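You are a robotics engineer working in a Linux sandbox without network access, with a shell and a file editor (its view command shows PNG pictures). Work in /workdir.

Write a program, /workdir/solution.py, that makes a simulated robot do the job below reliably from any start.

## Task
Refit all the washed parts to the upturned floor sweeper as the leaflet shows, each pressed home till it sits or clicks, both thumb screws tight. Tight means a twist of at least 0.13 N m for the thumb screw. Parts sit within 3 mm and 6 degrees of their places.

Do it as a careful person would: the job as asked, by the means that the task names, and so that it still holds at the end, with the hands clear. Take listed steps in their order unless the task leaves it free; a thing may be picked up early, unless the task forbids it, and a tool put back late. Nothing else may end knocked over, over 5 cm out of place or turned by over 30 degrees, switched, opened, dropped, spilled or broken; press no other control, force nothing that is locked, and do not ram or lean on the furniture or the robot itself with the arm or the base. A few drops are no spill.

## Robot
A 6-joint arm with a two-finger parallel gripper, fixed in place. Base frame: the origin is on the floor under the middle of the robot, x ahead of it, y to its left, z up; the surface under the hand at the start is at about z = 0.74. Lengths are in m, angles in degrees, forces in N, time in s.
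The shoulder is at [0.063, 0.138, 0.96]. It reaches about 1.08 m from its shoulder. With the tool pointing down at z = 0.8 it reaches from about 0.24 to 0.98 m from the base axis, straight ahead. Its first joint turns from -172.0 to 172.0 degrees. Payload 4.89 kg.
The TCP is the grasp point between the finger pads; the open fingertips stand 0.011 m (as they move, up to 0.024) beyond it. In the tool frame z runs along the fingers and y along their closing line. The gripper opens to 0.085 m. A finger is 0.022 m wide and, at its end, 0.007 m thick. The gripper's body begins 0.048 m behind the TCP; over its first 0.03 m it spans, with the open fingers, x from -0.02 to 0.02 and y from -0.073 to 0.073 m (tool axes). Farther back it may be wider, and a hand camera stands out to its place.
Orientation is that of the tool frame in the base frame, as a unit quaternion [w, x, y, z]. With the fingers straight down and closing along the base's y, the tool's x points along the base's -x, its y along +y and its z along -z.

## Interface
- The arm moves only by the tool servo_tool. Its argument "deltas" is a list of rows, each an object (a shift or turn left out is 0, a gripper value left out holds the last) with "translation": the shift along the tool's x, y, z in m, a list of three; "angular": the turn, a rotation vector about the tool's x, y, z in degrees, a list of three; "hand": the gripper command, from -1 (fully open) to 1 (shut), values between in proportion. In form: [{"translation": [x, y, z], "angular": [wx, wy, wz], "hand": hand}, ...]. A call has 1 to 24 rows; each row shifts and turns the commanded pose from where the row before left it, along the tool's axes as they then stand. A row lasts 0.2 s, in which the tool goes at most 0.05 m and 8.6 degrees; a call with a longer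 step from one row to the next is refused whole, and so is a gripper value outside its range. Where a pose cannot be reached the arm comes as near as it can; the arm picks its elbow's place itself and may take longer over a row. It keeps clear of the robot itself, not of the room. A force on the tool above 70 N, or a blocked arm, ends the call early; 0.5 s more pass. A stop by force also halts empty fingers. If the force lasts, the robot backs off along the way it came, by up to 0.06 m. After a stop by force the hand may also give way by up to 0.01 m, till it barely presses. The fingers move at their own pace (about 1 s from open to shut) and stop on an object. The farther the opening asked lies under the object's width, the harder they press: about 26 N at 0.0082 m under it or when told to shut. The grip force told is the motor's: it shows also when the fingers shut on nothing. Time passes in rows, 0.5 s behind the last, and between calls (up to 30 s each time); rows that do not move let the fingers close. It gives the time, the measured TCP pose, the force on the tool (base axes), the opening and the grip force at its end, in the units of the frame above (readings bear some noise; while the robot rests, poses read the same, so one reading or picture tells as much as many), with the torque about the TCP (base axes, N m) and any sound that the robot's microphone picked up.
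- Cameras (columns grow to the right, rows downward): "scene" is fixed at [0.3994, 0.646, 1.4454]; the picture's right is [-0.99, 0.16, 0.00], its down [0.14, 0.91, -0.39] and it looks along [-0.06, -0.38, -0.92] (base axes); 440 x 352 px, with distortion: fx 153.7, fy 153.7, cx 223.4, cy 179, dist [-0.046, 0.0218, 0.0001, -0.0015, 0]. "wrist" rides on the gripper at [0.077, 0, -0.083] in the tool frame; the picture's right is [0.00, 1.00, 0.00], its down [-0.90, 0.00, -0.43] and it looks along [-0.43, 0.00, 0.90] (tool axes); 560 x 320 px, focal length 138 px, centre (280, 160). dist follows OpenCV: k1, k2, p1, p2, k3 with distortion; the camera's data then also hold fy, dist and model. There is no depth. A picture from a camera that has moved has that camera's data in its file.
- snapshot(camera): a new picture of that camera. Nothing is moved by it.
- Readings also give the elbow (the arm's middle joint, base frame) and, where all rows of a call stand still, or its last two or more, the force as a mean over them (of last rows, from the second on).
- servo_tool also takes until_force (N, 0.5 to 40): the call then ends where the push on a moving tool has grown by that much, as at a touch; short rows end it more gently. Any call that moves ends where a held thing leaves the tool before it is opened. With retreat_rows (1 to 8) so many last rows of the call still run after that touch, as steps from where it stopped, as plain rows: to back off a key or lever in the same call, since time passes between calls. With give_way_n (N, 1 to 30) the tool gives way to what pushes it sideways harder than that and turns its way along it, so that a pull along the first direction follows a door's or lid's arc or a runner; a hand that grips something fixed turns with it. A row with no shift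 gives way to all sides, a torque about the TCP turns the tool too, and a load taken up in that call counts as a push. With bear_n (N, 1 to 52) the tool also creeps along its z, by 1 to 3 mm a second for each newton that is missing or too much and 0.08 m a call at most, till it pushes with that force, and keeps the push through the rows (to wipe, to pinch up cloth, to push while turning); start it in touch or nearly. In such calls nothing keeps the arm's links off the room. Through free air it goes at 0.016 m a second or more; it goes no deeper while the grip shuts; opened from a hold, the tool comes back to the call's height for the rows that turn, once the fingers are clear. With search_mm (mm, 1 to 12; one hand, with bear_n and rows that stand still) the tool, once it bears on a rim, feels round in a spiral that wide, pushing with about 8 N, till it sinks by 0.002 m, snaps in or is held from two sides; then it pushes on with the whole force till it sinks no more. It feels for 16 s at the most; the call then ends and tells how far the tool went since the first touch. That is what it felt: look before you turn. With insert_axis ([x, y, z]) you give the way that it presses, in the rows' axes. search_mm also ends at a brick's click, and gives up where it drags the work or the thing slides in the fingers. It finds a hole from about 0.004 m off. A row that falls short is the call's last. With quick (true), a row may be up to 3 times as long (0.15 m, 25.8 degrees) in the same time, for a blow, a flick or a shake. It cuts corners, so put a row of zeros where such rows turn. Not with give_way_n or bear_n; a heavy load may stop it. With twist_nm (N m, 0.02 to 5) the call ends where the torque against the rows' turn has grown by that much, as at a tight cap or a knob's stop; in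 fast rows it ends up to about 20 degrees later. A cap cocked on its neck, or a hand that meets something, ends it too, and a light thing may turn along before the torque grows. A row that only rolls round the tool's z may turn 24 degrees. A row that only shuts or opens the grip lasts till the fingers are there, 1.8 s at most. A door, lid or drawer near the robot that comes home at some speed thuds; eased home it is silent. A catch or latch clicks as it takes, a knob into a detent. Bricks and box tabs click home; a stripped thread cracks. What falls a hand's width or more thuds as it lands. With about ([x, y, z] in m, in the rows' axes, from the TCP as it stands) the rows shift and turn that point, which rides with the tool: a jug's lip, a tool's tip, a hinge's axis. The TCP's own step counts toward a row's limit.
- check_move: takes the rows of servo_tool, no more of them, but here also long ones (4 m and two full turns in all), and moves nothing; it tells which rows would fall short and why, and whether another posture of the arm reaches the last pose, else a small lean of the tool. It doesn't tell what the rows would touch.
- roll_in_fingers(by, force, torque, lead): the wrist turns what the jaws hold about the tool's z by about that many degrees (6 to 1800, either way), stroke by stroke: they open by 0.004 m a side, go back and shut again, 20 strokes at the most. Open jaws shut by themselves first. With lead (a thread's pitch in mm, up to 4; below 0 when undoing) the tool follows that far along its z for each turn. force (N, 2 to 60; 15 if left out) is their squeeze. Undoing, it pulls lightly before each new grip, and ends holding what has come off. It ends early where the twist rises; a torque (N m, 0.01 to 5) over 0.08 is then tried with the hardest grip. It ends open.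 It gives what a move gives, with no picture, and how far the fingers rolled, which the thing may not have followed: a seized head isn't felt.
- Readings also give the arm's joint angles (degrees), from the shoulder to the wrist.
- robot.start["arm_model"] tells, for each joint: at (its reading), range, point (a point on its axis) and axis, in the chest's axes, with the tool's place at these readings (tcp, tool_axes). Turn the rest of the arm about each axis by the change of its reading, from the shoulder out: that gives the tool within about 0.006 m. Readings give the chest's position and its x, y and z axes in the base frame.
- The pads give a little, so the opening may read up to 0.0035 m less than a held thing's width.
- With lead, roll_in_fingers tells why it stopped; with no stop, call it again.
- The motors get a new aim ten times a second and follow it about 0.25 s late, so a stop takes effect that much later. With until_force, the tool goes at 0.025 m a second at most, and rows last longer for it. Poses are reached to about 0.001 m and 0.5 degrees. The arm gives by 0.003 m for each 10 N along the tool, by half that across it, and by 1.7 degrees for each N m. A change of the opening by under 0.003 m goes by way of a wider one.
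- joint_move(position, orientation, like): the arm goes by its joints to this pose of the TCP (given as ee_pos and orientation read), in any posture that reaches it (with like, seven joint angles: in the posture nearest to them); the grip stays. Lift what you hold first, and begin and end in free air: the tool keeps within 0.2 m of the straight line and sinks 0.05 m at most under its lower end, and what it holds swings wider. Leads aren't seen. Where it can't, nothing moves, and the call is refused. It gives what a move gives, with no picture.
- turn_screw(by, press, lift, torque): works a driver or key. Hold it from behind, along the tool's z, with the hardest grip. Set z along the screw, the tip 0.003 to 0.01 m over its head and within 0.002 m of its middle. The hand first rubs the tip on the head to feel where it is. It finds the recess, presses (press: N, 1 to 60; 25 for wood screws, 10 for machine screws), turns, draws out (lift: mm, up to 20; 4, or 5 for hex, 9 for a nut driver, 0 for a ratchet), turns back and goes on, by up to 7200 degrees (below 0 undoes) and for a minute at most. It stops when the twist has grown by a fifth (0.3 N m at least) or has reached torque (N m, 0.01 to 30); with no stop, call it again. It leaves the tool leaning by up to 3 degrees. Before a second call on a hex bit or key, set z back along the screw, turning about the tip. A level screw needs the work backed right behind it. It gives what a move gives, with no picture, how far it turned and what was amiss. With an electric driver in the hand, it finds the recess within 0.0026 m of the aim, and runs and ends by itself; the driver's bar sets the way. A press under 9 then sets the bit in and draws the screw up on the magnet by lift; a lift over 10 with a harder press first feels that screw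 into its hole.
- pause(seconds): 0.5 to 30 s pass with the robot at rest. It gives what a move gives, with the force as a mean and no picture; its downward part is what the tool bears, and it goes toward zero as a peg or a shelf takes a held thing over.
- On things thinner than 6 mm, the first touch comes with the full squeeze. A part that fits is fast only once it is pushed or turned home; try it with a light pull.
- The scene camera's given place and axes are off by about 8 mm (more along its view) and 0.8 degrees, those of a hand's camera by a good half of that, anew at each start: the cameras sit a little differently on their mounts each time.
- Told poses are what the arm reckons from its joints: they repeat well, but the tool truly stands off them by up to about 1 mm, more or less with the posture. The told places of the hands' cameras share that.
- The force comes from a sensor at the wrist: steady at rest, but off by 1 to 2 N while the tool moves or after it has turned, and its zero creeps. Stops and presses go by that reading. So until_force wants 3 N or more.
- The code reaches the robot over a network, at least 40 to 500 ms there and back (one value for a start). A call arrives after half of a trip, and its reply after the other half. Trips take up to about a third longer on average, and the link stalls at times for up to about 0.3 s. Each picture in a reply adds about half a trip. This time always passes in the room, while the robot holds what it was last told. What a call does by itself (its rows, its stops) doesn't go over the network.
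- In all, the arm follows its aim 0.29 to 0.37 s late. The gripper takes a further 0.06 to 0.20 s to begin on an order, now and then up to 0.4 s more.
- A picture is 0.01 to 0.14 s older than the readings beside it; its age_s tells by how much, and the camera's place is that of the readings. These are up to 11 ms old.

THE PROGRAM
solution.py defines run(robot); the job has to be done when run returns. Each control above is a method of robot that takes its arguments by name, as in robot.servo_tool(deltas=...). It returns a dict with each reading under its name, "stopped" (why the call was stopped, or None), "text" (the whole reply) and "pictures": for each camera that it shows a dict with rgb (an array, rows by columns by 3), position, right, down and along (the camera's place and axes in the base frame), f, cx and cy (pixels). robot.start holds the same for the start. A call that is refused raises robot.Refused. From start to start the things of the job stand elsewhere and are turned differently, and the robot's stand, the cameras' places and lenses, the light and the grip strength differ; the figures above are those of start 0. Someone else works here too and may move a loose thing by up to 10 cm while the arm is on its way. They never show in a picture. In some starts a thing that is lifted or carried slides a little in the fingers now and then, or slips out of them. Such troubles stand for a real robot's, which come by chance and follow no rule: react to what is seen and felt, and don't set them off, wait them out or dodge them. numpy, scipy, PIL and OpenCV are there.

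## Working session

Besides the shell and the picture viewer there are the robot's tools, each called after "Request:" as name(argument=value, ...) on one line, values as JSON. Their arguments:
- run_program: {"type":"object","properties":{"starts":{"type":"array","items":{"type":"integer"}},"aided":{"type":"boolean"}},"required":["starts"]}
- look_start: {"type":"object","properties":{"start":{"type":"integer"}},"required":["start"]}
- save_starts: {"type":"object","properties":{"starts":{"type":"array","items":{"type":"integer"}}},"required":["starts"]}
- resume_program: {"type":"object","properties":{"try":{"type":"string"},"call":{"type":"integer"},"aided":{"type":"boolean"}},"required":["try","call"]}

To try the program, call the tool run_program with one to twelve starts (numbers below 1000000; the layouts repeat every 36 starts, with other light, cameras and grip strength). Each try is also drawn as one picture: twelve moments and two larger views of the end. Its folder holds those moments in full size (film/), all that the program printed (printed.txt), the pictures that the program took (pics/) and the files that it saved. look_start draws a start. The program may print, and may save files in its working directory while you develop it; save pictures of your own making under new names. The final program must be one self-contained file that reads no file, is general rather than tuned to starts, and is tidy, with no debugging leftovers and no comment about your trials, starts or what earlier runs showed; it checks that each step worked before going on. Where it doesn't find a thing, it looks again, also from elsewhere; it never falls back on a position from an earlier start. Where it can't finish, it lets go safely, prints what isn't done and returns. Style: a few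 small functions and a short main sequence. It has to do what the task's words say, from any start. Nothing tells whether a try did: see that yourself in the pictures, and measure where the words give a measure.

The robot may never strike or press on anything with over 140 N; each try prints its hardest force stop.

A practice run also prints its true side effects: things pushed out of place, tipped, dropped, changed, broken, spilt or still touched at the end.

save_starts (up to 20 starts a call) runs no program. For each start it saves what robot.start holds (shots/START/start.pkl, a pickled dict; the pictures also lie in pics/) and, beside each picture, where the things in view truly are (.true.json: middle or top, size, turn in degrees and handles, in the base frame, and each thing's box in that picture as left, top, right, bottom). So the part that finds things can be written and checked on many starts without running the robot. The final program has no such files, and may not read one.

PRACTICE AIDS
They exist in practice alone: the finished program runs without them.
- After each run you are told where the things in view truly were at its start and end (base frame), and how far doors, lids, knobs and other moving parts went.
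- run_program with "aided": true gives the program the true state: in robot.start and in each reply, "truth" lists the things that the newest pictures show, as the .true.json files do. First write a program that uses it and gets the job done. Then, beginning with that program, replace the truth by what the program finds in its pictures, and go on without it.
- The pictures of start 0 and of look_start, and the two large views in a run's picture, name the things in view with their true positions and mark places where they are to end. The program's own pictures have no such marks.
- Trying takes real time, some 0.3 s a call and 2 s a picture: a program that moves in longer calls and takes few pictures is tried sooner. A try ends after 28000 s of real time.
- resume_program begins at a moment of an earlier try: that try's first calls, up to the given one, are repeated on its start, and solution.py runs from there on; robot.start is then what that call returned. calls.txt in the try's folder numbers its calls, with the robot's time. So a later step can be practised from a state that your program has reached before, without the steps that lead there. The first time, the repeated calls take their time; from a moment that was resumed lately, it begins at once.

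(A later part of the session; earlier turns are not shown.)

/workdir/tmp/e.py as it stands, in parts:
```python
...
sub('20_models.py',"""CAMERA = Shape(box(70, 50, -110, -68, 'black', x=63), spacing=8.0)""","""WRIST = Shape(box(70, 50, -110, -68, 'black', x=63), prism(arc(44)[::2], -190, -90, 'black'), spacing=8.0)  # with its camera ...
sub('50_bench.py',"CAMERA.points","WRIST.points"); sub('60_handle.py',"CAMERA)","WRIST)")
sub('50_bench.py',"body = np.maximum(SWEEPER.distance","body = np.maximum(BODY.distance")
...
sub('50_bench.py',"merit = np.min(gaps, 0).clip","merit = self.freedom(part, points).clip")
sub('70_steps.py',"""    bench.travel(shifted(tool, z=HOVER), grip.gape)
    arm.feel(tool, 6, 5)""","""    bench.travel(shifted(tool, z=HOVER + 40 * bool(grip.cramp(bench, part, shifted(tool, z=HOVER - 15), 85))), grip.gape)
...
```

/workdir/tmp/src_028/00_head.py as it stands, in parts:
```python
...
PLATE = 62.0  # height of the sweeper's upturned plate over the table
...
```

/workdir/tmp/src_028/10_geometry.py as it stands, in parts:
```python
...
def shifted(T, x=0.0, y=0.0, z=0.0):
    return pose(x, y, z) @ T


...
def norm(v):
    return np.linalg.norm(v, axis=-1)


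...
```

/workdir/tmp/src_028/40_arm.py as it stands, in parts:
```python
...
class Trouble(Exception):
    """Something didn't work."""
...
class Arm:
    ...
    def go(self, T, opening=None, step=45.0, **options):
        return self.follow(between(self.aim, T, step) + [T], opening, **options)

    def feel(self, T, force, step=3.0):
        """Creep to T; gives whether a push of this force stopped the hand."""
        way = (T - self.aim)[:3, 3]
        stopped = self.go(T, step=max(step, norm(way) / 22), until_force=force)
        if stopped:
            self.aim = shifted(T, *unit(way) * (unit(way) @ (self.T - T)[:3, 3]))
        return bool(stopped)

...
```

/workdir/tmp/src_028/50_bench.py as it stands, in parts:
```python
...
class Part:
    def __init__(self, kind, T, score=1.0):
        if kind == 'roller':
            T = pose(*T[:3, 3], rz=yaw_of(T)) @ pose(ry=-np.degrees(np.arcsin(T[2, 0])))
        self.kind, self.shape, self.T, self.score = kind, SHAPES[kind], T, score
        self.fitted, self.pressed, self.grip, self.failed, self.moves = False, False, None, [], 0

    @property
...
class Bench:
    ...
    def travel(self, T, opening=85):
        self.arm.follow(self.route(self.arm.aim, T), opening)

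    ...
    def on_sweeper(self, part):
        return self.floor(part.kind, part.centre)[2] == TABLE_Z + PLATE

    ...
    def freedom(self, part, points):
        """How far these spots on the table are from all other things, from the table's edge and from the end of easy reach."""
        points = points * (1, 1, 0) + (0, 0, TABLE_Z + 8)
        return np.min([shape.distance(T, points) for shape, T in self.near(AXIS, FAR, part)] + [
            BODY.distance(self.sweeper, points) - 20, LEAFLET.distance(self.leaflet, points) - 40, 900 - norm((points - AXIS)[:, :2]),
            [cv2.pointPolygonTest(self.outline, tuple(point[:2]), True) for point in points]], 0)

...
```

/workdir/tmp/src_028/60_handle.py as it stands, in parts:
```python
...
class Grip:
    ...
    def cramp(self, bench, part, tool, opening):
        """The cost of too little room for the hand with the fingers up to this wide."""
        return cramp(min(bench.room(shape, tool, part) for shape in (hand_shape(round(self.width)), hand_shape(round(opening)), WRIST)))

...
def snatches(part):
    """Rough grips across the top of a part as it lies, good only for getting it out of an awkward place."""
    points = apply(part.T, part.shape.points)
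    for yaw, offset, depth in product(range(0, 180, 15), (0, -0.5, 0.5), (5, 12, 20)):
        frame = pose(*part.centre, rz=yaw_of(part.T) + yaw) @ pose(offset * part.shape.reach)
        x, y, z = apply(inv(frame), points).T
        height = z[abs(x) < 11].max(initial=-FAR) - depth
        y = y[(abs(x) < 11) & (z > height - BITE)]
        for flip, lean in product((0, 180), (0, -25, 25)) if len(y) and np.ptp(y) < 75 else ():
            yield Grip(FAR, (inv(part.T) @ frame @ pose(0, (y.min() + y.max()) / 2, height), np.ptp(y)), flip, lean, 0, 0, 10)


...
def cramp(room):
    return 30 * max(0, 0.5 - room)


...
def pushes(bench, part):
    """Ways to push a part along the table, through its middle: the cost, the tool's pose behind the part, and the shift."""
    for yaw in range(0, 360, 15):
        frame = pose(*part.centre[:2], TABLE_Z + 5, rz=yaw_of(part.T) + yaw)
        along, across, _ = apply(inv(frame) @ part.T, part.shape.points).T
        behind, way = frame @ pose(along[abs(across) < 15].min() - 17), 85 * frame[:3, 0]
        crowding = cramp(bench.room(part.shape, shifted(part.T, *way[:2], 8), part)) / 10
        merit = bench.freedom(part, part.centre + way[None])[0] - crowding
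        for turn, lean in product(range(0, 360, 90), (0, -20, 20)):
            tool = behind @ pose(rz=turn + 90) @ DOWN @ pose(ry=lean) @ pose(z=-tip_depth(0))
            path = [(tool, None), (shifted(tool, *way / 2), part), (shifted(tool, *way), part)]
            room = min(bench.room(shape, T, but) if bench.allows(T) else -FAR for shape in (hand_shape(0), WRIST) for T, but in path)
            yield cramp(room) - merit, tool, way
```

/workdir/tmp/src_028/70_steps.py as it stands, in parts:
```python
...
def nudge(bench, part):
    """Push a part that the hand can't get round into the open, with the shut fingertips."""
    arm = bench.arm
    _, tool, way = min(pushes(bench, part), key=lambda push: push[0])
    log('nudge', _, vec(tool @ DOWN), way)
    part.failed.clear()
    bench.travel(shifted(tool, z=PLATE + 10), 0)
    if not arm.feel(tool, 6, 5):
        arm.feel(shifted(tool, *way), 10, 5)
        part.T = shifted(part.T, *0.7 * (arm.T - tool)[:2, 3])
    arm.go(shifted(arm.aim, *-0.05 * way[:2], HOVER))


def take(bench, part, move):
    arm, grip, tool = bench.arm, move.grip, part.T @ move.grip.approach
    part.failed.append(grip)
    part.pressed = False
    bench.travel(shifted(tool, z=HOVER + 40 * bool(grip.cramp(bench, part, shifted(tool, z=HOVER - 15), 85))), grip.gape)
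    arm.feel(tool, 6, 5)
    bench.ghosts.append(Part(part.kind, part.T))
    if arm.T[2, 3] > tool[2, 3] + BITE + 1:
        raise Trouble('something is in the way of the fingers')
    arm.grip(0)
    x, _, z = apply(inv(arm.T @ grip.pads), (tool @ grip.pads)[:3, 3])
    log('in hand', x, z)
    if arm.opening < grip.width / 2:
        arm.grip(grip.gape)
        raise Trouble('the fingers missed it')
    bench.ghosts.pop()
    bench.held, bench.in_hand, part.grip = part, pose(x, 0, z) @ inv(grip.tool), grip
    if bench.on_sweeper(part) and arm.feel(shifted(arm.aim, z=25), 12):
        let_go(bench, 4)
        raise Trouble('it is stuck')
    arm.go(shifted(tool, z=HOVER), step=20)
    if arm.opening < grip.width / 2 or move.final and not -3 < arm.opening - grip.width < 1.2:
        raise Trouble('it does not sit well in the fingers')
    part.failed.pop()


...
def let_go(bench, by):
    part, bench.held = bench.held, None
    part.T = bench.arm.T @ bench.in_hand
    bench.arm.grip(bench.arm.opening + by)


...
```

```bash
cd /workdir && cat src/30_vision.py src/35_find.py
```

```text
# ---------------------------------------------------------------- pictures

def grid(*axes):
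    return np.stack(np.meshgrid(*axes, indexing='ij'), -1).reshape(-1, len(axes)).astype(float)


def sample(image, pixels, outside=0.0, method=cv2.INTER_LINEAR):
    where = pixels.reshape(-1, pixels.shape[-2], 2).astype(np.float32)
    values = cv2.remap(image, where, None, method, borderValue=(outside,) * 4)
    return values.reshape(pixels.shape[:-1] + image.shape[2:])


@lru_cache(maxsize=None)
def colour_table():
    """For each of 64 x 64 x 64 shades, the chance that it is each of the colours."""
    shades = grid(*[np.arange(1.5, 256, 4)] * 3)
    lines = [np.vstack([np.linspace(a, b, 40) for a, b in zip(ramp, ramp[1:])]) for ramp in RAMPS.values()]
    off = np.stack([cKDTree(line).query(shades)[0] for line in lines], 1)
    odds = (1 + (off / (5 + 0.06 * shades.max(1, keepdims=True))) ** 2) ** -3
    chances = odds / (odds.sum(1, keepdims=True) + 0.002)
    dark_light = np.c_[105 - shades.mean(1), shades.mean(1) - 45].clip(0, 30) / 30
    return np.c_[chances, chances[:, [COLOURS.index('steel')]] * dark_light].astype(np.float32)


def edge_field(image, faint):
    """The edge at each pixel as a complex number: its angle is twice the edge's, its size up to 1 for a plain edge."""
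    squares = (cv2.Sobel(image, -1, 1, 0) + 1j * cv2.Sobel(image, -1, 0, 1)) ** 2
    return squares.sum(2) / (cv2.dilate(abs(squares).sum(2), np.ones((3, 3))) + faint ** 2)


def sketch(shape, T, rays, width):
    """The depths, colours and edge field of a shape, whose pose before the camera is T, along rows of so many rays."""
    depth, colours, faces = shape.cast(T, rays)
    image = np.c_[faces, np.cos(2 * colours), np.sin(2 * colours)] * (colours >= 0)[:, None]
    return depth, colours, edge_field(cv2.GaussianBlur(image.astype(np.float32).reshape(-1, width, 5), (3, 3), 0.7), 1.2).ravel()


class Lens:
    """What is learnt about a camera: how it sits on its mount, and its colour cast."""

    def __init__(self):
        self.mount, self.tint = np.eye(4), np.ones(3)


class View:
    """A picture with the camera's pose and the hand's."""

    def __init__(self, picture, lens, tool=None, opening=85.0):
        self.rgb, self.lens, self.tool = picture['rgb'], lens, tool
        self.hand = hand_shape(round(opening))
        self.told = np.eye(4)
        axes = np.array([picture['right'], picture['down'], picture['along']]).T
        self.told[:3, :3] = Rotation.from_matrix(axes).as_matrix()
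        self.told[:3, 3] = 1000 * np.array(picture['position'])
        self.f, self.centre = picture['f'], np.array([picture['cx'], picture['cy']]) - 0.5
        self.dist = picture.get('dist', (0, 0))
        self.smooth = cv2.GaussianBlur(self.rgb.astype(np.float32), (0, 0), 0.7)

    @property
    def camera(self):
        return self.told @ self.lens.mount

    @cached_property
    def edges(self):
        return edge_field(np.log(self.smooth + 15), 1.0)

    def pixels(self, points):
        """Where points, given before the camera, lie in the picture."""
        q = points[..., :2] / np.maximum(points[..., 2:], 1.0)
        if self.dist[0]:
            r2 = (q ** 2).sum(-1, keepdims=True)
            q = q * (1 + self.dist[0] * r2 + self.dist[1] * r2 ** 2)
        return q * self.f + self.centre

    def project(self, points):
        return self.pixels(apply(inv(self.camera), points))

    def rays(self, pixels):
        return np.c_[(pixels - self.centre) / self.f, np.ones(len(pixels))]

    def inside(self, pixels, margin=3):
        return ((pixels > margin) & (pixels < np.array(self.rgb.shape[1::-1]) - 1 - margin)).all(-1)

    def chances(self, values):
        """The chance of each colour for these pixel values."""
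        return colour_table()[(values / (4 * self.lens.tint)).astype(int).clip(0, 63) @ (4096, 64, 1)]

    def covered(self, things=(), colour=None):
        """The mask of pixels covered by the hand and by these (shape, pose) pairs, or by their pieces of one colour."""
        mask = np.zeros(self.rgb.shape[:2], np.uint8)
        for shape, T in list(things) + ([] if self.tool is None else [(self.hand, self.tool)]):
            local = inv(self.camera) @ T
            for corners, own in zip(shape.solids, shape.colours):
                q = self.pixels(in_front(apply(local, corners))).round().astype(np.int32)
                if len(q) and colour in (None, own):
                    cv2.fillConvexPoly(mask, cv2.convexHull(q), 1)
        return cv2.dilate(mask, np.ones((5, 5))) > 0


def in_front(corners, near=10.0):
    """The corners of a convex solid once all that lies behind the camera is cut off."""
    front, back = corners[corners[:, 2] > near], corners[corners[:, 2] <= near, None]
    cuts = front + (back - front) * (front[:, 2:] - near) / (front - back)[..., 2:]
    return np.vstack([front, cuts.reshape(-1, 3)])


# ---------------------------------------------------------------- fitting shapes to their edges

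def visible_edges(shape, T, view, others):
    """The shape's edge points that show in the view, their pixels and normals, and the colours and faces on both sides."""
    local = inv(view.camera) @ T
    points, to_eye = apply(local, shape.points), inv(local)[:3, 3] - shape.points
    front_a, front_b = (shape.face_a * to_eye).sum(1) > 0, (shape.face_b * to_eye).sum(1) > 0
    pixels = view.pixels(points)
    index = np.flatnonzero((front_a | front_b) & (points[:, 2] > 20) & view.inside(pixels))
    points, pixels = points[index], pixels[index]
    along = unit(view.pixels(points + 0.1 * shape.tangents[index] @ local[:3, :3].T) - pixels)
    normals = along[:, ::-1] * (1, -1)
    casts = [shape.cast(local, view.rays(pixels + s * 0.2 * normals)) for s in SIDES]
    _, colours, faces = (np.stack(both, 1) for both in zip(*casts))
    rise = np.diff(faces @ T[2, :3])[:, 0]
    keep = np.flatnonzero(((colours[:, 0] != colours[:, 1]) | (abs(rise) > 0.7) & (colours[:, 0] >= 0))
                          & (shape.cast(local, view.rays(pixels))[0] > points[:, 2] - 0.1))
    for (other, place, slack), s in product([(view.hand, view.tool, 15)] + [(*o, -3) for o in others], SIDES):
        depth = other.screen(inv(view.camera) @ place, view.rays(pixels[keep] + s * 2.5 * normals[keep]))
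        keep = keep[depth > points[keep, 2] + slack]
    return shape.points[index[keep]], pixels[keep], normals[keep], colours[keep], rise[keep]


def measure_edges(shape, T, view, others, reach):
    """Where the edges truly lie: the points, their normals and pixels in the picture, and how clearly each shows."""
    points, pixels, normals, colours, rise = visible_edges(shape, T, view, others)
    if not len(points):
        return points, normals, pixels, rise
    steps = np.arange(-reach - 2, reach + 2.01, 0.5)
    line = pixels[:, None] + normals[:, None] * steps[:, None]
    across = normals[:, None, ::-1] * (1, -1)
    profile = sum(sample(view.smooth, line + k * across, method=cv2.INTER_CUBIC) for k in (-0.8, 0, 0.8)) / 3
    by_hue = np.isin(colours, [COLOURS.index('white'), COLOURS.index('yellow')]).all(1) & (colours[:, 0] != colours[:, 1])
    signal = profile - by_hue[:, None, None] * profile[..., :1]
    slope, rows = norm(signal[:, 5:-3] - signal[:, 3:-5]), np.arange(len(points))
    chances = view.chances(profile)
    first, second = (chances[rows, :, c] * (c >= 0)[:, None] for c in colours.T)
    change = np.maximum(first[:, :-8] - first[:, 8:], second[:, 8:] - second[:, :-8])
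    crease, black = colours[:, :1] == colours[:, 1:], colours == COLOURS.index('black')
    lighter = np.where(crease, rise[:, None], -np.diff(1.0 * black)) * (profile[:, 6:-2] - profile[:, 2:-6]).sum(2) > 0
    own = np.where(crease, np.sqrt(first[:, :-8] * second[:, 8:]), np.where(black[:, :1], first[:, :-8], second[:, 8:]))
    score = np.maximum(~crease * change, 0.6 * lighter * own) * slope / (slope + 8)
    score = score[:, 1:-1] * (slope[:, 1:-1] >= slope[:, 2:]) * (slope[:, 1:-1] > slope[:, :-2])
    at = (score / (1 + 0.5 * (steps[5:-5] / reach) ** 2)).argmax(1)
    before, peak, after = slope[rows, at], slope[rows, at + 1], slope[rows, at + 2]
    shift = steps[5:-5][at] + (0.25 * (before - after) / np.minimum(before - 2 * peak + after, -1e-6)).clip(-0.5, 0.5)
    return points, normals, pixels + normals * shift[:, None], score[rows, at].clip(0, 1)


def fit_edges(shape, T, views, slack, reaches, others=(), pivot=None, lens=None):
    """Refine a pose, and the mount of `lens` if given; gives the pose and the share of edges that bear it out.

    `slack` says how far the pose may shift along and turn about the axes of `pivot`.
    """
    x = np.zeros(6 if lens is None else 12)
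    pivot = pose(*apply(T, shape.middle)) if pivot is None else pivot
    mount = views[0].lens.mount

    def placed(x):
        if lens is not None:
            lens.mount = mount @ pose(*10 * x[6:])
        return pivot @ pose(*x[:6] * slack) @ inv(pivot) @ T

    def misses(x):
        P = placed(x)
        return np.concatenate([((v.project(apply(P, p)) - q) * n).sum(1) for v, (p, n, q, _) in zip(views, seen)])

    for reach in reaches:
        seen = [measure_edges(shape, placed(x), view, others, reach) for view in views]
        clear = np.concatenate([edges[3] for edges in seen])
        slopes = np.stack([misses(x + 0.005 * e) - misses(x - 0.005 * e) for e in np.eye(len(x))], 1) * 100
        miss = misses(x)
        for scale in reach * np.array([0.6, 0.4, 0.3, 0.2, 0.2, 0.2]):
            weighted = slopes.T * clear ** 2 / (1 + (miss / scale) ** 2)
            step = np.linalg.solve(weighted @ slopes + np.eye(len(x)), -weighted @ miss - x)
            x, miss = x + step, miss + slopes @ step
    return placed(x), ((abs(miss) < 0.7) & (clear > 0.15)).sum() / (len(miss) + 5)
# ---------------------------------------------------------------- finding things

CELL = 4.0


def sweeper_pattern():
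    points = grid(np.arange(-140, 141, 14), np.arange(-134, 141, 14), [0])
    points = points[norm(points) < 143]
    return points, np.any([(abs(points[:, 0] - x) < w / 2) & (abs(points[:, 1] - y) < d / 2) for w, d, x, y, _ in POCKETS], 0)


def leaflet_pattern():
    points = grid(np.linspace(-201, 201, 31), np.arange(8, 260, 14), [0])
    dark = np.any([norm(points - (u, v, 0)) < r for u, v, r in LEAFLET_PICTURES], 0)
    return apply(SHEET, points), dark


def match_pattern(pattern, views, centre, span, yaws, step):
    """How well a light and dark pattern matches the views at best, and its pose then, on the level of `centre`."""
    points, dark = pattern
    shades = [np.where(v.covered(), -1, np.sqrt(cv2.blur(v.smooth.min(2), (2, 2)))).astype(np.float32) for v in views]
    best = (-1.0, None)
    for _ in range(2):
        places = centre + grid(*[np.arange(-span, span + 1, step)] * 2, [0])
        for yaw in yaws:
            world, scores = (places[:, None] + apply(pose(rz=yaw), points)).astype(np.float32), 0
            for view, shade in zip(views, shades):
                seen = sample(shade, view.project(world), -1, cv2.INTER_NEAREST)
                valid = seen >= 0
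                count = valid.sum(1, keepdims=True) + 1e-6
                a = (seen - (seen * valid).sum(1, keepdims=True) / count) * valid
                b = ((dark * valid).sum(1, keepdims=True) / count - dark) * valid
                scores += (a * b).sum(1) / np.sqrt(((a * a).sum(1) + count[:, 0]) * len(dark) * dark.var()) / len(views)
            if scores.max() > best[0]:
                best = (scores.max(), pose(*places[scores.argmax()], rz=yaw))
        centre, span, step, yaws = best[1][:3, 3], 1.5 * step, step / 4, yaw_of(best[1]) + np.arange(-9, 10, 1.5)
    return best


def tint_of(sweeper, views):
    """The camera's colour cast, read off the sweeper's grey plate."""
    points, dark = sweeper_pattern()
    values = np.vstack([sample(v.smooth, v.project(apply(sweeper, points[~dark]))) for v in views])
    values = values[(values.mean(1) > 60) & (values.max(1) < 245)]
    return np.median(values / values.mean(1, keepdims=True), 0)


def ring_round(mask, width):
    return ~mask & (cv2.dilate(mask.astype(np.uint8), np.ones((2 * width + 1,) * 2)) > 0)


def likeness(shape, T, views, others):
    """How well the pictures bear out the shape at pose T, up to 1: by its colours within its outline and not around it, and by its edges."""
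    scores, weights, sums = [], [], np.array([0.0, 1.0, 1.0])
    for view in views:
        outline = view.project(apply(T, shape.corners))
        low, high = (np.clip(q, 0, np.array(view.rgb.shape[1::-1]) - 1) for q in (outline.min(0) - 5, outline.max(0) + 5))
        step = int(np.sqrt(np.prod(high - low)) / 110) + 1
        columns, rows = (np.arange(int(a), int(b) + 1, step) for a, b in zip(low, high))
        rays = view.rays(grid(rows, columns)[:, ::-1])
        depth, colours, edges = sketch(shape, inv(view.camera) @ T, rays, len(columns))
        behind = np.min([other.screen(inv(view.camera) @ place, rays) for other, place in others], 0) + 3
        behind[view.covered()[rows][:, columns].ravel()] = 0
        inner, shown = colours >= 0, behind >= depth
        ring = shown & ring_round(inner.reshape(len(rows), -1), 3).ravel()
        about = cv2.erode(depth.reshape(len(rows), -1), np.ones((5, 5))).ravel() < behind.clip(max=FAR)
        drawn, seen = edges[about], view.edges[rows][:, columns].ravel()[about]
        sums += [np.vdot(a, b).real for a, b in ((drawn, seen), (drawn, drawn), (seen, seen))]
        chances = view.chances(view.smooth[rows][:, columns].reshape(-1, 3))
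        patches = [chances[shown & (colours == c), c] for c in set(shape.colours) - {0}]
        sizes = np.sqrt([len(p) for p in patches]) + 1e-6
        scores.append(sum(p.sum() / s for p, s in zip(patches, sizes)) / sizes.sum()
                      - chances[ring, shape.colours[0]].sum() / (ring.sum() + 1))
        weights.append(np.sqrt((shown & inner).sum()) * (shown & inner).sum() / (inner.sum() + 1))
    return np.dot(scores, weights) / (sum(weights) + 1), sums[0] / np.sqrt(sums[1] * sums[2])


def best_views(shape, T, views, hidden, count=4):
    """The views in which the shape isn't hidden; of a long series, only the nearest."""
    centre = apply(T, shape.middle)
    ranked = []
    for view in sorted(views, key=lambda v: norm(v.camera[:3, 3] - centre)):
        points = apply(inv(view.camera) @ T, shape.points[::7])
        shown = view.inside(view.pixels(points))
        for other, place in [(view.hand, view.tool), *hidden]:
            shown &= other.screen(inv(view.camera) @ place, points) > 0.97
        if shown.mean() > 0.6:
            ranked.append(view)
    return ranked[:count] if len(views) > 6 else ranked


class Plan:
    """Several views of an area, as evidence for and against things of each colour that aren't known yet."""

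    def __init__(self, views, hidden):
        self.views, self.hidden = views, hidden
        self.shown = {view: (~view.covered(hidden)).astype(np.float32) for view in views}
        self.evidence = {view: (view.chances(view.smooth).transpose(2, 0, 1).copy() - 0.35) * self.shown[view] for view in views}

    def explain(self, shape, T, over=()):
        """Strike out the evidence that stems from a known thing, as far as the things over it leave it bare."""
        for view in self.views:
            bare = cv2.dilate(np.uint8(~view.covered(over)), np.ones((7, 7))) > 0
            for colour in set(shape.colours):
                layer = self.evidence[view][colour]
                layer[view.covered([(shape, T)], colour) & bare & (layer > 0)] = 0

    def merged(self, cells, colour):
        """The evidence for a colour at a grid of points, mostly from the views that look straight down on them."""
        total, weights = 0, 0.002
        for view in self.views:
            pixels = view.project(cells)
            weight = sample(self.shown[view], pixels) * unit(view.camera[:3, 3] - cells)[..., 2] ** 4
            total, weights = total + weight * sample(self.evidence[view][colour].clip(0) ** 0.5, pixels), weights + weight
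        return (total / weights) ** 2

    def table_outline(self, cells):
        wood = cv2.morphologyEx((self.merged(cells, 0) > 0.42).astype(np.uint8), cv2.MORPH_OPEN, np.ones((5, 5)))
        _, labels, stats, _ = cv2.connectedComponentsWithStats(wood)
        return cv2.boxPoints(cv2.minAreaRect(cells[(stats[labels, 4] > 0.1 * wood.sum()) & (wood > 0), :2].astype(np.float32)))

    def blobs(self, shape, cells, mask, count):
        """Cells over which the plainest patches of the shape's main colour show, alone or with its second colour."""
        heats = [mask * self.merged(cells + (0, 0, 0.6 * np.ptp(shape.corners[:, 2])), colour) for colour in shape.colours[:2]]
        main, second = (np.subtract(*[cv2.GaussianBlur(heat, (0, 0), k * shape.reach / CELL) for k in (0.45, 1.2)]).clip(0) for heat in heats)
        peaks = False
        for heat in (main, np.sqrt(main * second)):
            heat = heat * (heat == cv2.dilate(heat, np.ones((7, 7))))
            peaks |= heat >= max(0.01, heat.max() / 8, np.sort(heat, None)[-count])
        return cells[peaks]

    def match(self, shape, T, views, turns, shifts):
        """For each of these turns about the shape's middle, the best shift of pose T: (score, pose), the best first."""
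        centre, square = apply(T, shape.middle), grid([0], *[np.linspace(-1, 1, 29)] * 2)[:, ::-1]
        poses = [pose(*centre, *turn) @ pose(*-centre) @ T for turn in turns]
        scores = np.zeros((len(poses), len(shifts)))
        for view in views:
            rays = apply(inv(view.camera), centre) + (shape.reach + 8) * square
            pixels = view.pixels(rays[:, None] + shifts @ view.camera[:3, :3])
            seen = {c: sample(self.evidence[view][c], pixels) for c in set(shape.colours) - {0}}
            spacing = view.f * (shape.reach + 8) / 14 / max(rays[0, 2], 40)
            field = cv2.GaussianBlur((view.edges * self.shown[view])[..., None].view(np.float32), (0, 0), spacing / 2)
            edges = sample(field, pixels).view(np.complex64)[..., 0]
            for score, P in zip(scores, poses):
                _, colours, drawn = sketch(shape, inv(view.camera) @ P, rays, 29)
                own, ring = colours == shape.colours[0], ring_round(colours.reshape(29, 29) >= 0, 2).ravel()
                score += sum((colours == c) @ seen[c] for c in seen) - own.sum() * seen[shape.colours[0]][ring].clip(0).mean(0)
                score += 0.8 * spacing * (drawn.conj() @ edges).real
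        return sorted([(score.max(), shifted(P, *shifts[score.argmax()])) for score, P in zip(scores, poses)], key=lambda m: -m[0])

    def guesses(self, kind, point, effort):
        """Likely (score, pose) of a part near a point on its floor: upright (effort 0), on any side (1) or any way at all (2)."""
        shape, steps = SHAPES[kind], np.arange(-6, 7)
        rests = [shifted(T, *point) for T in attitudes(kind)[:None if effort else 1]]
        views, found = best_views(shape, rests[0], self.views, self.hidden, 3), []
        for T in rests:
            for yaws, step in ((range(0, 360, 15), 2 + shape.reach / 12), (range(-9, 10, 3), 1)):
                score, T = self.match(shape, T, views, grid([0], [0], yaws), step * grid(steps, steps, [0]))[0]
            found.append((score, T))
        if effort > 1:
            shifts = grid(*[3 * steps[::2]] * 2, np.arange(-36, 30 + shape.reach / 3, 6))
            for score, T in self.match(shape, rests[0], views, tumbles(kind), shifts)[:8]:
                for step in (10, 6, 3):
                    score, T = self.match(shape, T, views, step * grid(*[(-1, 0, 1)] * 3), grid(*[steps[::2]] * 3))[0]
                found.append((0.9 * score, T))
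        best = max(score for score, _ in found)
        return [(score, T) for n, (score, T) in enumerate(found) if score > 2 and (n == 0 or effort > 1 or score > 0.8 * best)]
```

```bash
cd /workdir && grep -n "#16[0-9] \|#17[0-9] \|#18[0-9] \|#19[0-3] " runs/028_start100/log.txt | head -3; awk '/#150 /,/#195 /' runs/028_start100/log.txt | grep -v snap | cut -c1-200; cat show; ls runs/028_start100/v1[5-9]*
```

```text
228:  #160 servo 10  p [870.3 273.4 855.1] F [ 0.   0.2 -0.2] w 85.1 g 0.0  
229:  #161 snap t=527
230:  #162 servo 7  p [718.6 238.9 854.7] F [ 0.7  0.4 -0.1] w 85.1 g 0.1  
  #150 servo 15  p [693.3 234.1 930.5] F [-0.1 -0.6 -0.2] w 85.1 g 0.0  
recheck cup 0.91 [-1.06  1.98 -0.    0.    0.   -2.27] 
recheck wiper 1.75 [ -1.64 -48.37   7.9   16.13 133.83 105.99] TRUE [-0.7  0.  12.8] yaw 0.4 tilt 103 foot -66
===== wiper [726.22 243.52 747.9   92.4  -53.8  -42.61]
  #152 servo 16  p [847.8 152.1 854.7] F [-1.1 -2.9 -1.3] w 85.1 g 0.1  
  #154 servo 10  p [657.8 383.8 854.3] F [-0.9 -4.1 -1.4] w 85.1 g 0.0  
  #156 servo 7  p [718.  238.6 854.6] F [-0.7 -3.  -1.1] w 85.1 g 0.0  
  #158 servo 19  p [610.4 126.4 855.3] F [ 0.5  0.7 -0.1] w 85.1 g 0.1  
  #160 servo 10  p [870.3 273.4 855.1] F [ 0.   0.2 -0.2] w 85.1 g 0.0  
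  #162 servo 7  p [718.6 238.9 854.7] F [ 0.7  0.4 -0.1] w 85.1 g 0.1  
recheck wiper 1.66 [-0.01  0.13  0.57  0.   -0.1   0.02] TRUE [-0.7 -0.1 12.2] yaw 0.5 tilt 103 foot -66
grip wiper 482.01 False [   4.23   18.82    8.65 -100.35   21.39  -26.89] [664.49 183.56 799.65 107.46 -44.51  95.56]
  #164 servo 8  p [717.8 232.6 860.1] F [ 2.3  1.4 -1.3] w 35.9 g 0.1  
  #165 servo 21 {'until_force': 6} p [717.3 232.9 806.9] F [-0.1  0.1 -0.2] w 35.9 g 0.0 STOP13 
TROUBLE something is in the way of the fingers
  #166 servo 6  p [717.4 232.9 832.2] F [-0.1  0.2 -0.4] w 35.9 g 0.1  
  #167 servo 24  p [730.9 224.9 916.2] F [-3.5 -5.8 -1.2] w 84.7 g 0.1  
  #168 servo 7  p [734.  223.5 930.3] F [-3.6 -6.1 -1.6] w 84.7 g 0.0  
  #170 servo 15  p [708.6 235.2 930.2] F [-2.8 -4.1 -0.5] w 84.7 g 0.0  
  #172 servo 15  p [720.2 261.  930.4] F [-2.3 -1.7  0.9] w 84.7 g 0.1  
recheck wheel 1.12 [-1.54  0.63 -0.   -0.   -0.   -0.51] TRUE [ 1.4  0.6 29. ] yaw 0.9 tilt 0 foot -62
recheck cup 0.92 [ 0.99 -4.52 -0.   -0.   -0.   -3.65] 
recheck wiper 1.57 [-0.05 -0.12 -0.51 -0.    0.16 -0.04] TRUE [-0.7  0.  12.8] yaw 0.4 tilt 103 foot -66
===== wiper [726.14 243.54 747.9   92.43 -53.74 -42.57]
  #174 servo 13  p [811.4 112.6 855.4] F [-3.1 -3.3  0. ] w 84.7 g 0.0  
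  #176 servo 10  p [710.2 395.4 855.4] F [-2.8 -4.8 -0.3] w 84.7 g 0.0  
  #178 servo 7  p [718.4 238.5 855.7] F [-2.9 -3.8 -0.3] w 84.7 g 0.1  
  #180 servo 18  p [826.5 352.3 855. ] F [-4.2 -6.9 -1.3] w 84.7 g 0.1  
  #182 servo 10  p [565.2 203.8 855.6] F [-3.4 -6.5 -1.3] w 84.7 g 0.1  
  #184 servo 7  p [717.8 239.6 855.2] F [-4.3 -6.8 -1.5] w 84.7 g 0.0  
recheck wiper 1.49 [-0.55 -0.    0.    0.    0.25 -0.06] TRUE [-0.2  0.  12.8] yaw 0.1 tilt 103 foot -66
grip wiper 483.13 False [  4.23  18.82   8.65  25.77 120.91  96.17] [ 664.49  170.33  799.65 -107.46  -44.51  -95.56]
nudge -40.43 [743.92 267.87 767.64   5.25  19.54 -29.79] [-42.62 -73.54   0.  ]
  #186 servo 24  p [741.1 265.8 854.6] F [-1.8 -1.9 -0.5] w 0.0 g 22.5  
  #187 servo 5  p [743.8 267.9 839.6] F [-1.1 -1.1  0. ] w 0.0 g 22.1  
  #188 servo 16 {'until_force': 6} p [744.1 267.5 804.4] F [ 0.3 -0.3  1. ] w 0.0 g 22.5 STOP10 
  #189 servo 3  p [746.  271.5 859.4] F [-0.1 -0.2 -0.8] w 0.0 g 22.5  
===== wiper [725.87 244.02 747.9   92.52 -53.52 -42.39]
  #190 servo 15  p [848.1 152.9 854.6] F [-2.2 -2.9 -0.6] w 85.1 g 0.1  
  #192 servo 10  p [655.3 384.  855.3] F [-2.2 -4.3 -0.6] w 85.1 g 0.1  
  #194 servo 7  p [718.7 239.1 855.2] F [-2.2 -3.7 -0.7] w 85.1 g 0.1  
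#!/bin/bash
# show run n n n ...  (full frames)
cd /workdir; ./py - "$@" <<'P'
from dev.lib import *
L=Lens(); mosaic([crop(runview(sys.argv[1],int(n),L),w=280,h=160,k=1 if len(sys.argv)>4 else 1.5) for n in sys.argv[2:]],3 if len(sys.argv)>4 else len(sys.argv)-2)
P
runs/028_start100/v151.pkl
runs/028_start100/v153.pkl
runs/028_start100/v155.pkl
runs/028_start100/v157.pkl
runs/028_start100/v159.pkl
runs/028_start100/v161.pkl
runs/028_start100/v163.pkl
runs/028_start100/v169.pkl
runs/028_start100/v171.pkl
runs/028_start100/v173.pkl
runs/028_start100/v175.pkl
runs/028_start100/v177.pkl
runs/028_start100/v179.pkl
runs/028_start100/v181.pkl
runs/028_start100/v183.pkl
runs/028_start100/v185.pkl
runs/028_start100/v191.pkl
runs/028_start100/v193.pkl
runs/028_start100/v195.pkl
runs/028_start100/v197.pkl
runs/028_start100/v199.pkl
```

```bash
cd /workdir && grep -h "pop" runs/02[018]*/log.txt | wc -l; for d in runs/021_start8[4-7]; do awk '/=====/{k=$2} /pop/{print FILENAME, k, $0}' $d/log.txt | cut -c1-220; done
```

```text
32awk: fatal: cannot open file `runs/021_start8[4-7]/log.txt' for reading: No such file or directory
```

```bash
cd /workdir && ls runs | tail -50 | tr '\n' ' '; for d in runs/021_start7[2-5]; do awk '/=====/{k=$2} /pop/{print FILENAME, k, $0}' $d/log.txt | cut -c1-220; done; ./show runs/028_start100 151 153 155 157 159 161
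```

```text
021_start62 021_start63 021_start64 021_start65 021_start66 021_start67 021_start68 022_start51 023_start51 024_start65 024_start66 024_start72 024_start73 024_start74 024_start75 024_start76 024_start77 024_start78 024_start79 024_start80 024_start81 025_start73 026_start82 026_start84 026_start85 026_start86 026_start87 026_start88 026_start89 026_start91 027_start1 027_start10 027_start13 027_start16 027_start19 027_start22 027_start25 027_start28 027_start4 027_start7 028_start100 028_start101 028_start92 028_start93 028_start94 028_start95 028_start96 028_start97 028_start98 028_start99 awk: fatal: cannot open file `runs/021_start7[2-5]/log.txt' for reading: No such file or directory
```

View /workdir/tmp/a.png

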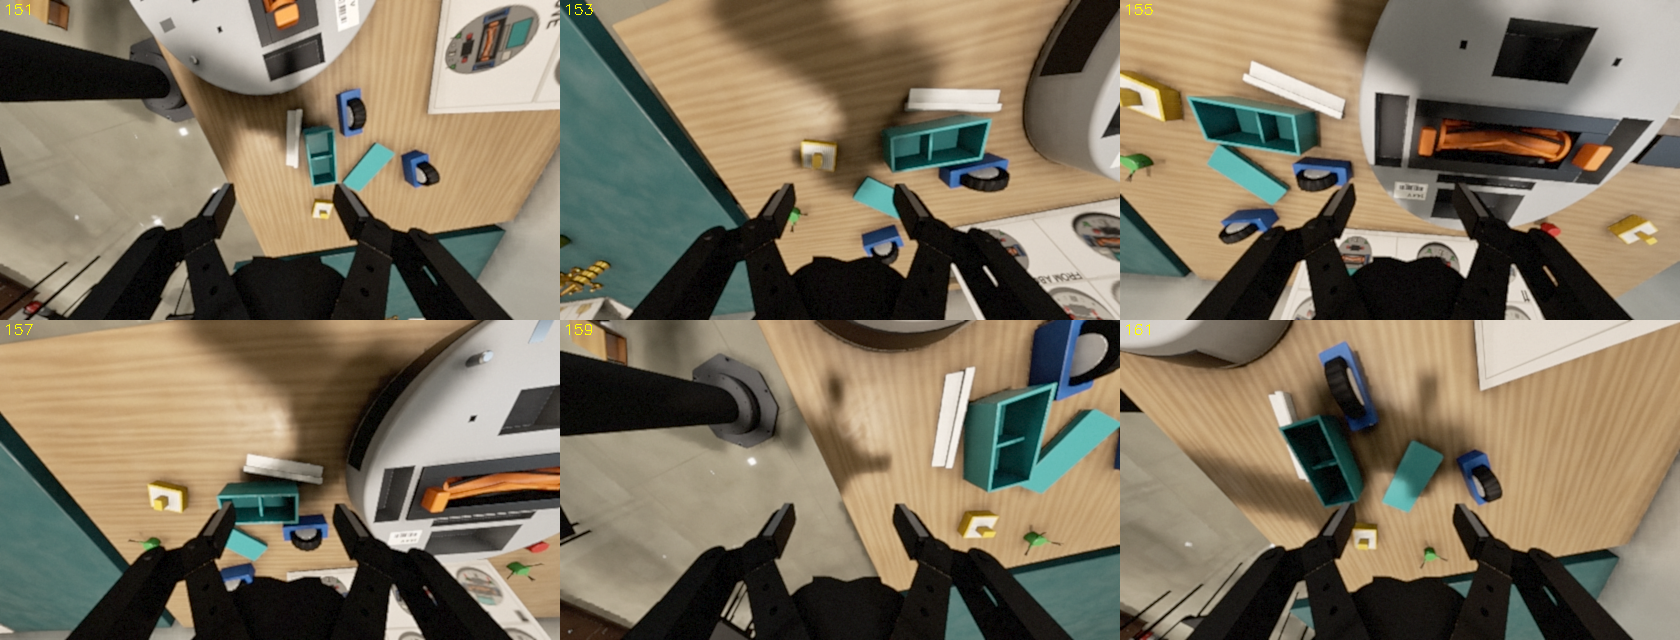

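```bash
cd /workdir && grep -n "cup" runs/028_start100/log.txt | head -30 | cut -c1-200; cat dev/lib.py; for d in runs/021_start6[2-5]; do awk '/=====/{k=$2} /pop/{print FILENAME, k, $0}' $d/log.txt | cut -c1-220; done
```

```text
47:found 0 cup 1.31 [772.6  238.94 740.    -0.    -0.   133.58] 
217:recheck cup 0.91 [-1.06  1.98 -0.    0.    0.   -2.27] 
246:recheck cup 0.92 [ 0.99 -4.52 -0.   -0.   -0.   -3.65] 
295:recheck cup 0.97 [-0.63 -0.2   0.    0.    0.   -0.09] 
344:recheck cup 0.66 [ 4.81 -0.94  0.    0.   -0.   -0.73] 
392:recheck cup 0.63 [-0.34  0.75  0.   -0.   -0.    0.79] 
441:recheck cup 0.9 [-2.42 -0.86 -0.    0.   -0.   -0.24] 
489:recheck cup 0.98 [-1.65  0.27  0.   -0.    0.   -0.25] 
537:recheck cup 0.94 [-0.49 -0.39  0.    0.    0.   -0.31] 
542:===== cup [776.13 240.81 740.     0.     0.   126.85]
547:recheck cup 1.42 [ 0.09 -2.03  0.   -0.   -0.    2.77] 
548:grip cup 0.13 True [  0.    -0.    53.88   0.    -0.   180.  ] [  0. 102. -32.   0.   0. 180.]
import glob,pickle,sys,json,time,os
src='\n\n'.join(open(f).read() for f in sorted(glob.glob(os.environ.get('SRC','/workdir/src')+'/*.py')))
open('/workdir/tmp/_all.py','w').write(src)
exec(compile(src,'/workdir/tmp/_all.py','exec'))
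np.set_printoptions(precision=2,suppress=True,linewidth=170)
NAMES={'roller bearing':'bearing','brush roller':'roller','battery pack':'battery','battery cover':'cover','pleated filter':'filter','wheel unit':'wheel','corner brush':'brush','thumb screw':'screw','roller guard':'guard','wiper strip':'wiper','front caster':'caster','dust cup':'cup','dust cup lid':'lid'}
def vec(T): return np.r_[T[:3,3],turn_of(T)]
def mkview(d,mount):
    t=d['told']
    v=View(dict(rgb=d['rgb'],right=t[:3,0],down=t[:3,1],along=t[:3,2],position=t[:3,3]/1000,f=d['f'],cx=280,cy=160),mount,d['tool'],d.get('opening',85.))
    v.tag=d.get('tag'); v.truth=d.get('truth'); return v
def true_pose(t):
    k=NAMES.get(t['name'])
    if k is None or t['tilt']>4: return k,None
    c=np.array(t['centre'])*1000
    T=pose(c[0],c[1],c[2] if k=='roller' else t['foot_top_z'][0]*1000,rz=t['yaw'])
    if k=='brush': T=T@pose(y=6)
    return k,T
def surveys():
    for f in sorted(glob.glob('/workdir/runs/009_*/survey.pkl')):
        d=pickle.load(open(f,'rb')); d['name']=f.split('/')[-2]; L=Lens(); L.mount=d['mount']; d['lens']=L; d['views']=[mkview(v,L) for v in d['views']]; L.tint=tint_of(d['body'],d['views'][:6])
        yield d
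def log(*a):
    if os.environ.get('V'): print(*[round(float(x),2) if isinstance(x,(float,np.floating)) else x for x in a])
import re
def runview(run,n,lens):
    d=pickle.load(open(f'{run}/v{n:03d}.pkl','rb')); r=d['last']; w,x,y,z=r['orientation']
    T=pose(*1000*np.array(r['ee_pos']),*Rotation.from_quat([x,y,z,w]).as_rotvec(degrees=True))
    v=View(d['pic'],lens,T,r['grip_width']*1000); v.truth=d['truth']; v.n=n; return v
def runcal(run):
    l=[l for l in open(run+'/log.txt') if l.startswith('sweeper')][-1]
    a=[np.array(x.split(),float) for x in re.findall(r'\[([^]]*)\]',l)]
    L=Lens(); L.mount=pose(*a[1]); B=pose(*a[0]); L.tint=a[2] if len(a)>2 else tint_of(B,[runview(run,n,L) for n in (2,6,8,10,12)]); return L,B
def mosaic(ims,n,out='/workdir/tmp/a.png'):
    ims=list(ims)+[np.zeros_like(ims[0])]*(-len(ims)%n)
    cv2.imwrite(out,np.vstack([np.hstack(ims[i:i+n]) for i in range(0,len(ims),n)]))
def crop(v,c=(280,160),w=110,h=80,k=3,gamma=.7,pts=()):
    im=(255*(v.rgb/255.)**gamma).astype('u1')[...,::-1]
    M=np.array([[k,0,(w-c[0])*k],[0,k,(h-c[1])*k]],float)
    im=cv2.warpAffine(im,M,(round(2*w*k),round(2*h*k)),flags=cv2.INTER_CUBIC)
    for P,col in pts:
        for q in P@M[:,:2].T+M[:,2]:
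            if 0<=q[0]<im.shape[1]-1 and 0<=q[1]<im.shape[0]-1: im[int(q[1]+.5),int(q[0]+.5)]=col
    cv2.putText(im,str(getattr(v,'n','')),(3,14),0,.5,(0,255,255)); return im
def notes(tag,pat='runs/01[4-9]_*',kinds=None):
    for run in sorted(glob.glob('/workdir/'+pat)):
        if not os.path.exists(run+'/log.txt'): continue
        L,B=runcal(run)
        for f in sorted(glob.glob(f'{run}/{tag}*.pkl')):
            d=pickle.load(open(f,'rb')); n=int(re.findall(r'\d+',f)[-1])
            if kinds and d['kind'] not in kinds: continue
            d.update(run=run,n=n,lens=L,view=runview(run,n,L),B=B); yield d
def edges(v,shape,T,others=()): return visible_edges(shape,T,v,others)[1]
def bench_at(run,n,L=None):
    f=[f for f in sorted(glob.glob(run+'/state*.pkl')) if int(re.findall(r'\d+',f)[-1])<=n][-1]; d=pickle.load(open(f,'rb'))
    b=Bench.__new__(Bench); b.held=None; b.parts=[]; b.hunches=[]; b.ghosts=[]; b.upset=set()
    for k,T,s,fit in d['parts']: p=Part(k,T,s); p.fitted=fit; b.parts.append(p)
    for k in('sweeper','leaflet','table','outline'): setattr(b,k,d[k])
    return b
def true_of(v,kind,T):
    ts=[t for t in v.truth or [] if NAMES.get(t['name'])==kind]
    return min(ts,key=lambda t:norm(np.array(t['centre'])*1000-T[:3,3])) if ts else None
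def snaps(run): return sorted(int(re.findall(r'\d+',f)[-1]) for f in glob.glob(run+'/v*.pkl'))
def all_truth(V):
    ts={}
    for v in V:
        for t in v.truth or []: ts[(t['name'],tuple(np.round(t['centre'],2)))]=t
    return list(ts.values())
def truth(*a): return ''
NAMES['roller holder']='tray'
def err(p,ts):
    k=p.kind; ts=[t for t in ts if NAMES.get(t['name'])==k]
    if not ts: return None
    t=min(ts,key=lambda t:norm(np.array(t['centre'])*1000-p.centre)); c=SHAPES[k].corners; mid=(c.min(0)+c.max(0))/2
    e=apply(inv(p.T),np.array(t['centre'])*1000)-mid
    if k=='brush': e=np.array([norm(e[:2]+mid[:2])-6,0,e[2]])
    if k=='tray': e=e*(1,.5,0)
    yaw=0 if k in('screw','brush') or t['tilt']>30 and k!='roller' else wrap(t['yaw']-yaw_of(p.T),180)
    return e,yaw,np.degrees(np.arccos(np.clip(p.T[2,2],-1,1)))-(t['tilt'] if k!='roller' or t['tilt']<9 else 0)
def odd(p,ts,lim=2.6):
    r=err(p,ts)
    if r is None: return f'| {p.kind}? {p.score:.2f}' if p.score<.85 else ''
    e,y,t=r
    return f'| {p.kind} {p.score:.2f} {e.round().astype(int)} y{y:.0f} t{t:.0f}' if norm(e)>lim or abs(y)>1.5*lim or abs(t)>lim or p.score<.8 else ''
runs/021_start62/log.txt cup   #146 servo 2  p [547.2 523.6 834.5] F [1.4 0.7 0.8] w 53.9 g 0.2  {'heard': 'pop'}
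runs/021_start62/log.txt cup proud [0.01] popsnap
```

```bash
cd /workdir && python3 - <<'P'
from dev.sub import *
sub('60_handle.py',"""        merit = bench.freedom(part, part.centre + way[None])[0] - crowding
""","""        merit = bench.freedom(part, part.centre + way[None])[0] - crowding - 150 * sum(norm(way - old) < 50 for old in part.balked)
""")
sub('60_handle.py',"yield cramp(room) - merit, tool, way","yield cramp(room) + cramp(room - 6) / 4 - merit, tool, way")
sub('60_handle.py',"(0, -0.5, 0.5), (5, 12, 20)):","(0, -0.5, 0.5), (0, 5, 12, 20)):")
sub('50_bench.py',"""        self.fitted, self.pressed, self.grip, self.failed, self.moves = False, False, None, [], 0
""","""        self.fitted, self.pressed, self.grip, self.moves = False, False, None, 0
        self.failed, self.balked = [], []  # grips and pushes that didn't work
""")
sub('70_steps.py',"""    part.failed.clear()
    bench.travel(shifted(tool, z=PLATE + 10), 0)
    if not arm.feel(tool, 6, 5):
        arm.feel(shifted(tool, *way), 10, 5)
        part.T = shifted(part.T, *0.7 * (arm.T - tool)[:2, 3])
""","""    part.balked.append(way)
    bench.travel(shifted(tool, z=PLATE + 10), 0)
    if not arm.feel(tool, 6, 5):
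        arm.feel(shifted(tool, *way), 10, 5)
        part.T, part.failed = shifted(part.T, *0.7 * (arm.T - tool)[:2, 3]), []
""")
sub('70_steps.py',"""    part.failed.append(grip)
    part.pressed = False
""","""    part.failed.append(grip)
    latched, part.pressed = part.pressed, False
""")
sub('70_steps.py',"""    if bench.on_sweeper(part) and arm.feel(shifted(arm.aim, z=25), 12):
        let_go(bench, 4)
        raise Trouble('it is stuck')
""","""    if bench.on_sweeper(part):
        ease_out(bench, latched)
""")
sub('70_steps.py',"""def take(bench, part, move):""","""def ease_out(bench, latched):
    \"\"\"Draw the held part gently off the sweeper. If it sticks, or a fitted part comes with it, press it back and let go.\"\"\"
    arm, low = bench.arm, bench.arm.aim
    arm.heard = ''
    if arm.feel(shifted(low, z=25), 12) or 'pop' in arm.heard and not latched:
        arm.feel(shifted(low, z=-5), 20)
        let_go(bench, 4)
        raise Trouble('it is stuck')


def take(bench, part, move):""")
P
awk '/=====/{k=$2} /pop/{print FILENAME, k, $0}' runs/02[01678]*/log.txt | cut -c1-200
```

```text
runs/020_start26/log.txt cup   #164 servo 2  p [549.9 522.  833.9] F [0.8 1.  0.9] w 54.0 g 0.1  {'heard': 'pop'}
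runs/020_start26/log.txt cup proud [-0.08] popsnap
runs/020_start48/log.txt lid   #235 servo 2  p [539.3 521.9 836.7] F [-0.2 -0.1 -0.6] w 54.1 g 0.1  {'heard': 'pop'}
runs/020_start48/log.txt lid proud [-0.29] popsnap
runs/020_start52/log.txt cup   #146 servo 2  p [656.   10.  834.4] F [-0.7  0.6  0.2] w 54.0 g 0.1  {'heard': 'pop'}
runs/020_start52/log.txt cup proud [0.12] popsnap
runs/020_start9/log.txt wheel   #361 servo 2  p [363.2 505.2 831.5] F [ 0.6 -0.3 -1. ] w 34.4 g 0.1  {'heard': 'pop'}
runs/020_start9/log.txt wheel proud [0.01] popsnap
runs/021_start33/log.txt wheel   #346 servo 2  p [298.2 528.9 831.9] F [-0.1  1.1  0.1] w 35.1 g 0.0  {'heard': 'pop'}
runs/021_start33/log.txt wheel proud [0.05] popsnap
runs/021_start60/log.txt lid   #238 servo 6 {'until_force': 20} p [601.9 547.8 846.8] F [0.4 0.6 1.7] w 0.0 g 28.0 STOP6 {'heard': 'snap, pop'}
runs/021_start60/log.txt lid proud [-0.47] snap, pop
runs/021_start61/log.txt lid   #225 servo 6 {'until_force': 20} p [608.4 454.7 847.6] F [-0.3 -0.3  0.9] w 0.0 g 17.6 STOP6 {'heard': 'pop'}
runs/021_start61/log.txt lid proud [1.05] snappop
runs/021_start62/log.txt cup   #146 servo 2  p [547.2 523.6 834.5] F [1.4 0.7 0.8] w 53.9 g 0.2  {'heard': 'pop'}
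runs/021_start62/log.txt cup proud [0.01] popsnap
runs/026_start82/log.txt cup   #611 servo 2 {'bear_n': 9, 'search_mm': 6, 'insert_axis': [0.01, 0.01, 1.0]} p [613.1 459.9 851.8] F [1.  1.  2.8] w 49.9 g 29.2  {'the tool went since the first touch':
runs/026_start86/log.txt cup   #254 servo 2  p [540.9 451.1 824.9] F [1.4 0.7 0.6] w 54.1 g 0.1  {'heard': 'pop'}
runs/026_start86/log.txt cup proud [13.92] pop
runs/026_start86/log.txt cup proud [13.92] pop
runs/026_start86/log.txt cup proud [14.02] popsnap
runs/026_start86/log.txt cup proud [14.12] popsnap
runs/026_start86/log.txt cup proud [14.02] popsnap
runs/026_start86/log.txt cup proud [14.02] popsnap
runs/026_start88/log.txt cup   #548 servo 2  p [656.8  15.3 834.3] F [1.5 0.  1.7] w 53.6 g 0.0  {'heard': 'pop'}
runs/026_start88/log.txt cup proud [-0.] popsnap
runs/026_start88/log.txt lid   #678 servo 6 {'until_force': 20} p [657.4  14.3 847.1] F [ 0.  -0.4  0.4] w 0.0 g 25.7 STOP6 {'heard': 'snap, pop'}
runs/026_start88/log.txt lid proud [0.01] snap, pop
runs/026_start89/log.txt cup   #251 servo 2 {'bear_n': 9, 'search_mm': 2.5, 'insert_axis': [-0.18, -0.01, 0.98]} p [498.  478.9 825.2] F [ 0.  -0.6  0.6] w 49.9 g 32.9 STOP2: it sank and bears again, 
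runs/026_start89/log.txt cup proud [-0.06] popsnap
runs/028_start100/log.txt filter   #524 servo 10 {'until_force': 12} p [627.7 477.5 851.5] F [-0.3  0.  -1.6] w 50.0 g 37.5  {'heard': 'pop'}
runs/028_start101/log.txt cup   #179 servo 2  p [442.8 552.3 834.3] F [-0.7 -0.4 -0.6] w 54.0 g 0.0  {'heard': 'pop'}
runs/028_start101/log.txt cup proud [-0.23] popsnap
runs/028_start92/log.txt cup   #274 servo 2  p [434.7 551.  834.3] F [-0.6 -0.1 -0.1] w 54.0 g 0.0  {'heard': 'pop'}
runs/028_start92/log.txt cup proud [-0.26] popsnap
runs/028_start93/log.txt wheel   #1118 servo 2  p [643.1 330.7 831.6] F [ 0.6 -0.8 -0.8] w 35.3 g 0.1  {'heard': 'pop'}
runs/028_start93/log.txt wheel proud [0.43] popsnap
runs/028_start94/log.txt lid   #441 servo 6 {'until_force': 20} p [474.1 525.4 848.1] F [-0.4 -0.2  1.5] w 0.0 g 19.5 STOP6 {'heard': 'pop'}
runs/028_start94/log.txt lid proud [1.15] snappop
runs/028_start95/log.txt cup   #243 servo 2  p [545.1 599.4 834.4] F [ 0.4  0.8 -0.5] w 54.0 g 0.0  {'heard': 'pop'}
runs/028_start95/log.txt cup proud [0.23] popsnap
runs/028_start96/log.txt wheel   #688 servo 2  p [629.7 402.7 831.8] F [ 0.1  0.1 -0.3] w 34.5 g 0.0  {'heard': 'pop'}
runs/028_start96/log.txt wheel proud [0.12] popsnap
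runs/028_start98/log.txt wheel   #985 servo 2  p [564.9 391.8 831.5] F [ 0.4 -0.6  0.2] w 34.3 g 0.1  {'heard': 'pop'}
runs/028_start98/log.txt wheel proud [0.37] popsnap
runs/028_start99/log.txt filter   #277 servo 10 {'until_force': 12} p [477.2 494.8 850.9] F [-2.2  0.1 -1.2] w 51.6 g 31.1  {'heard': 'pop'}
```

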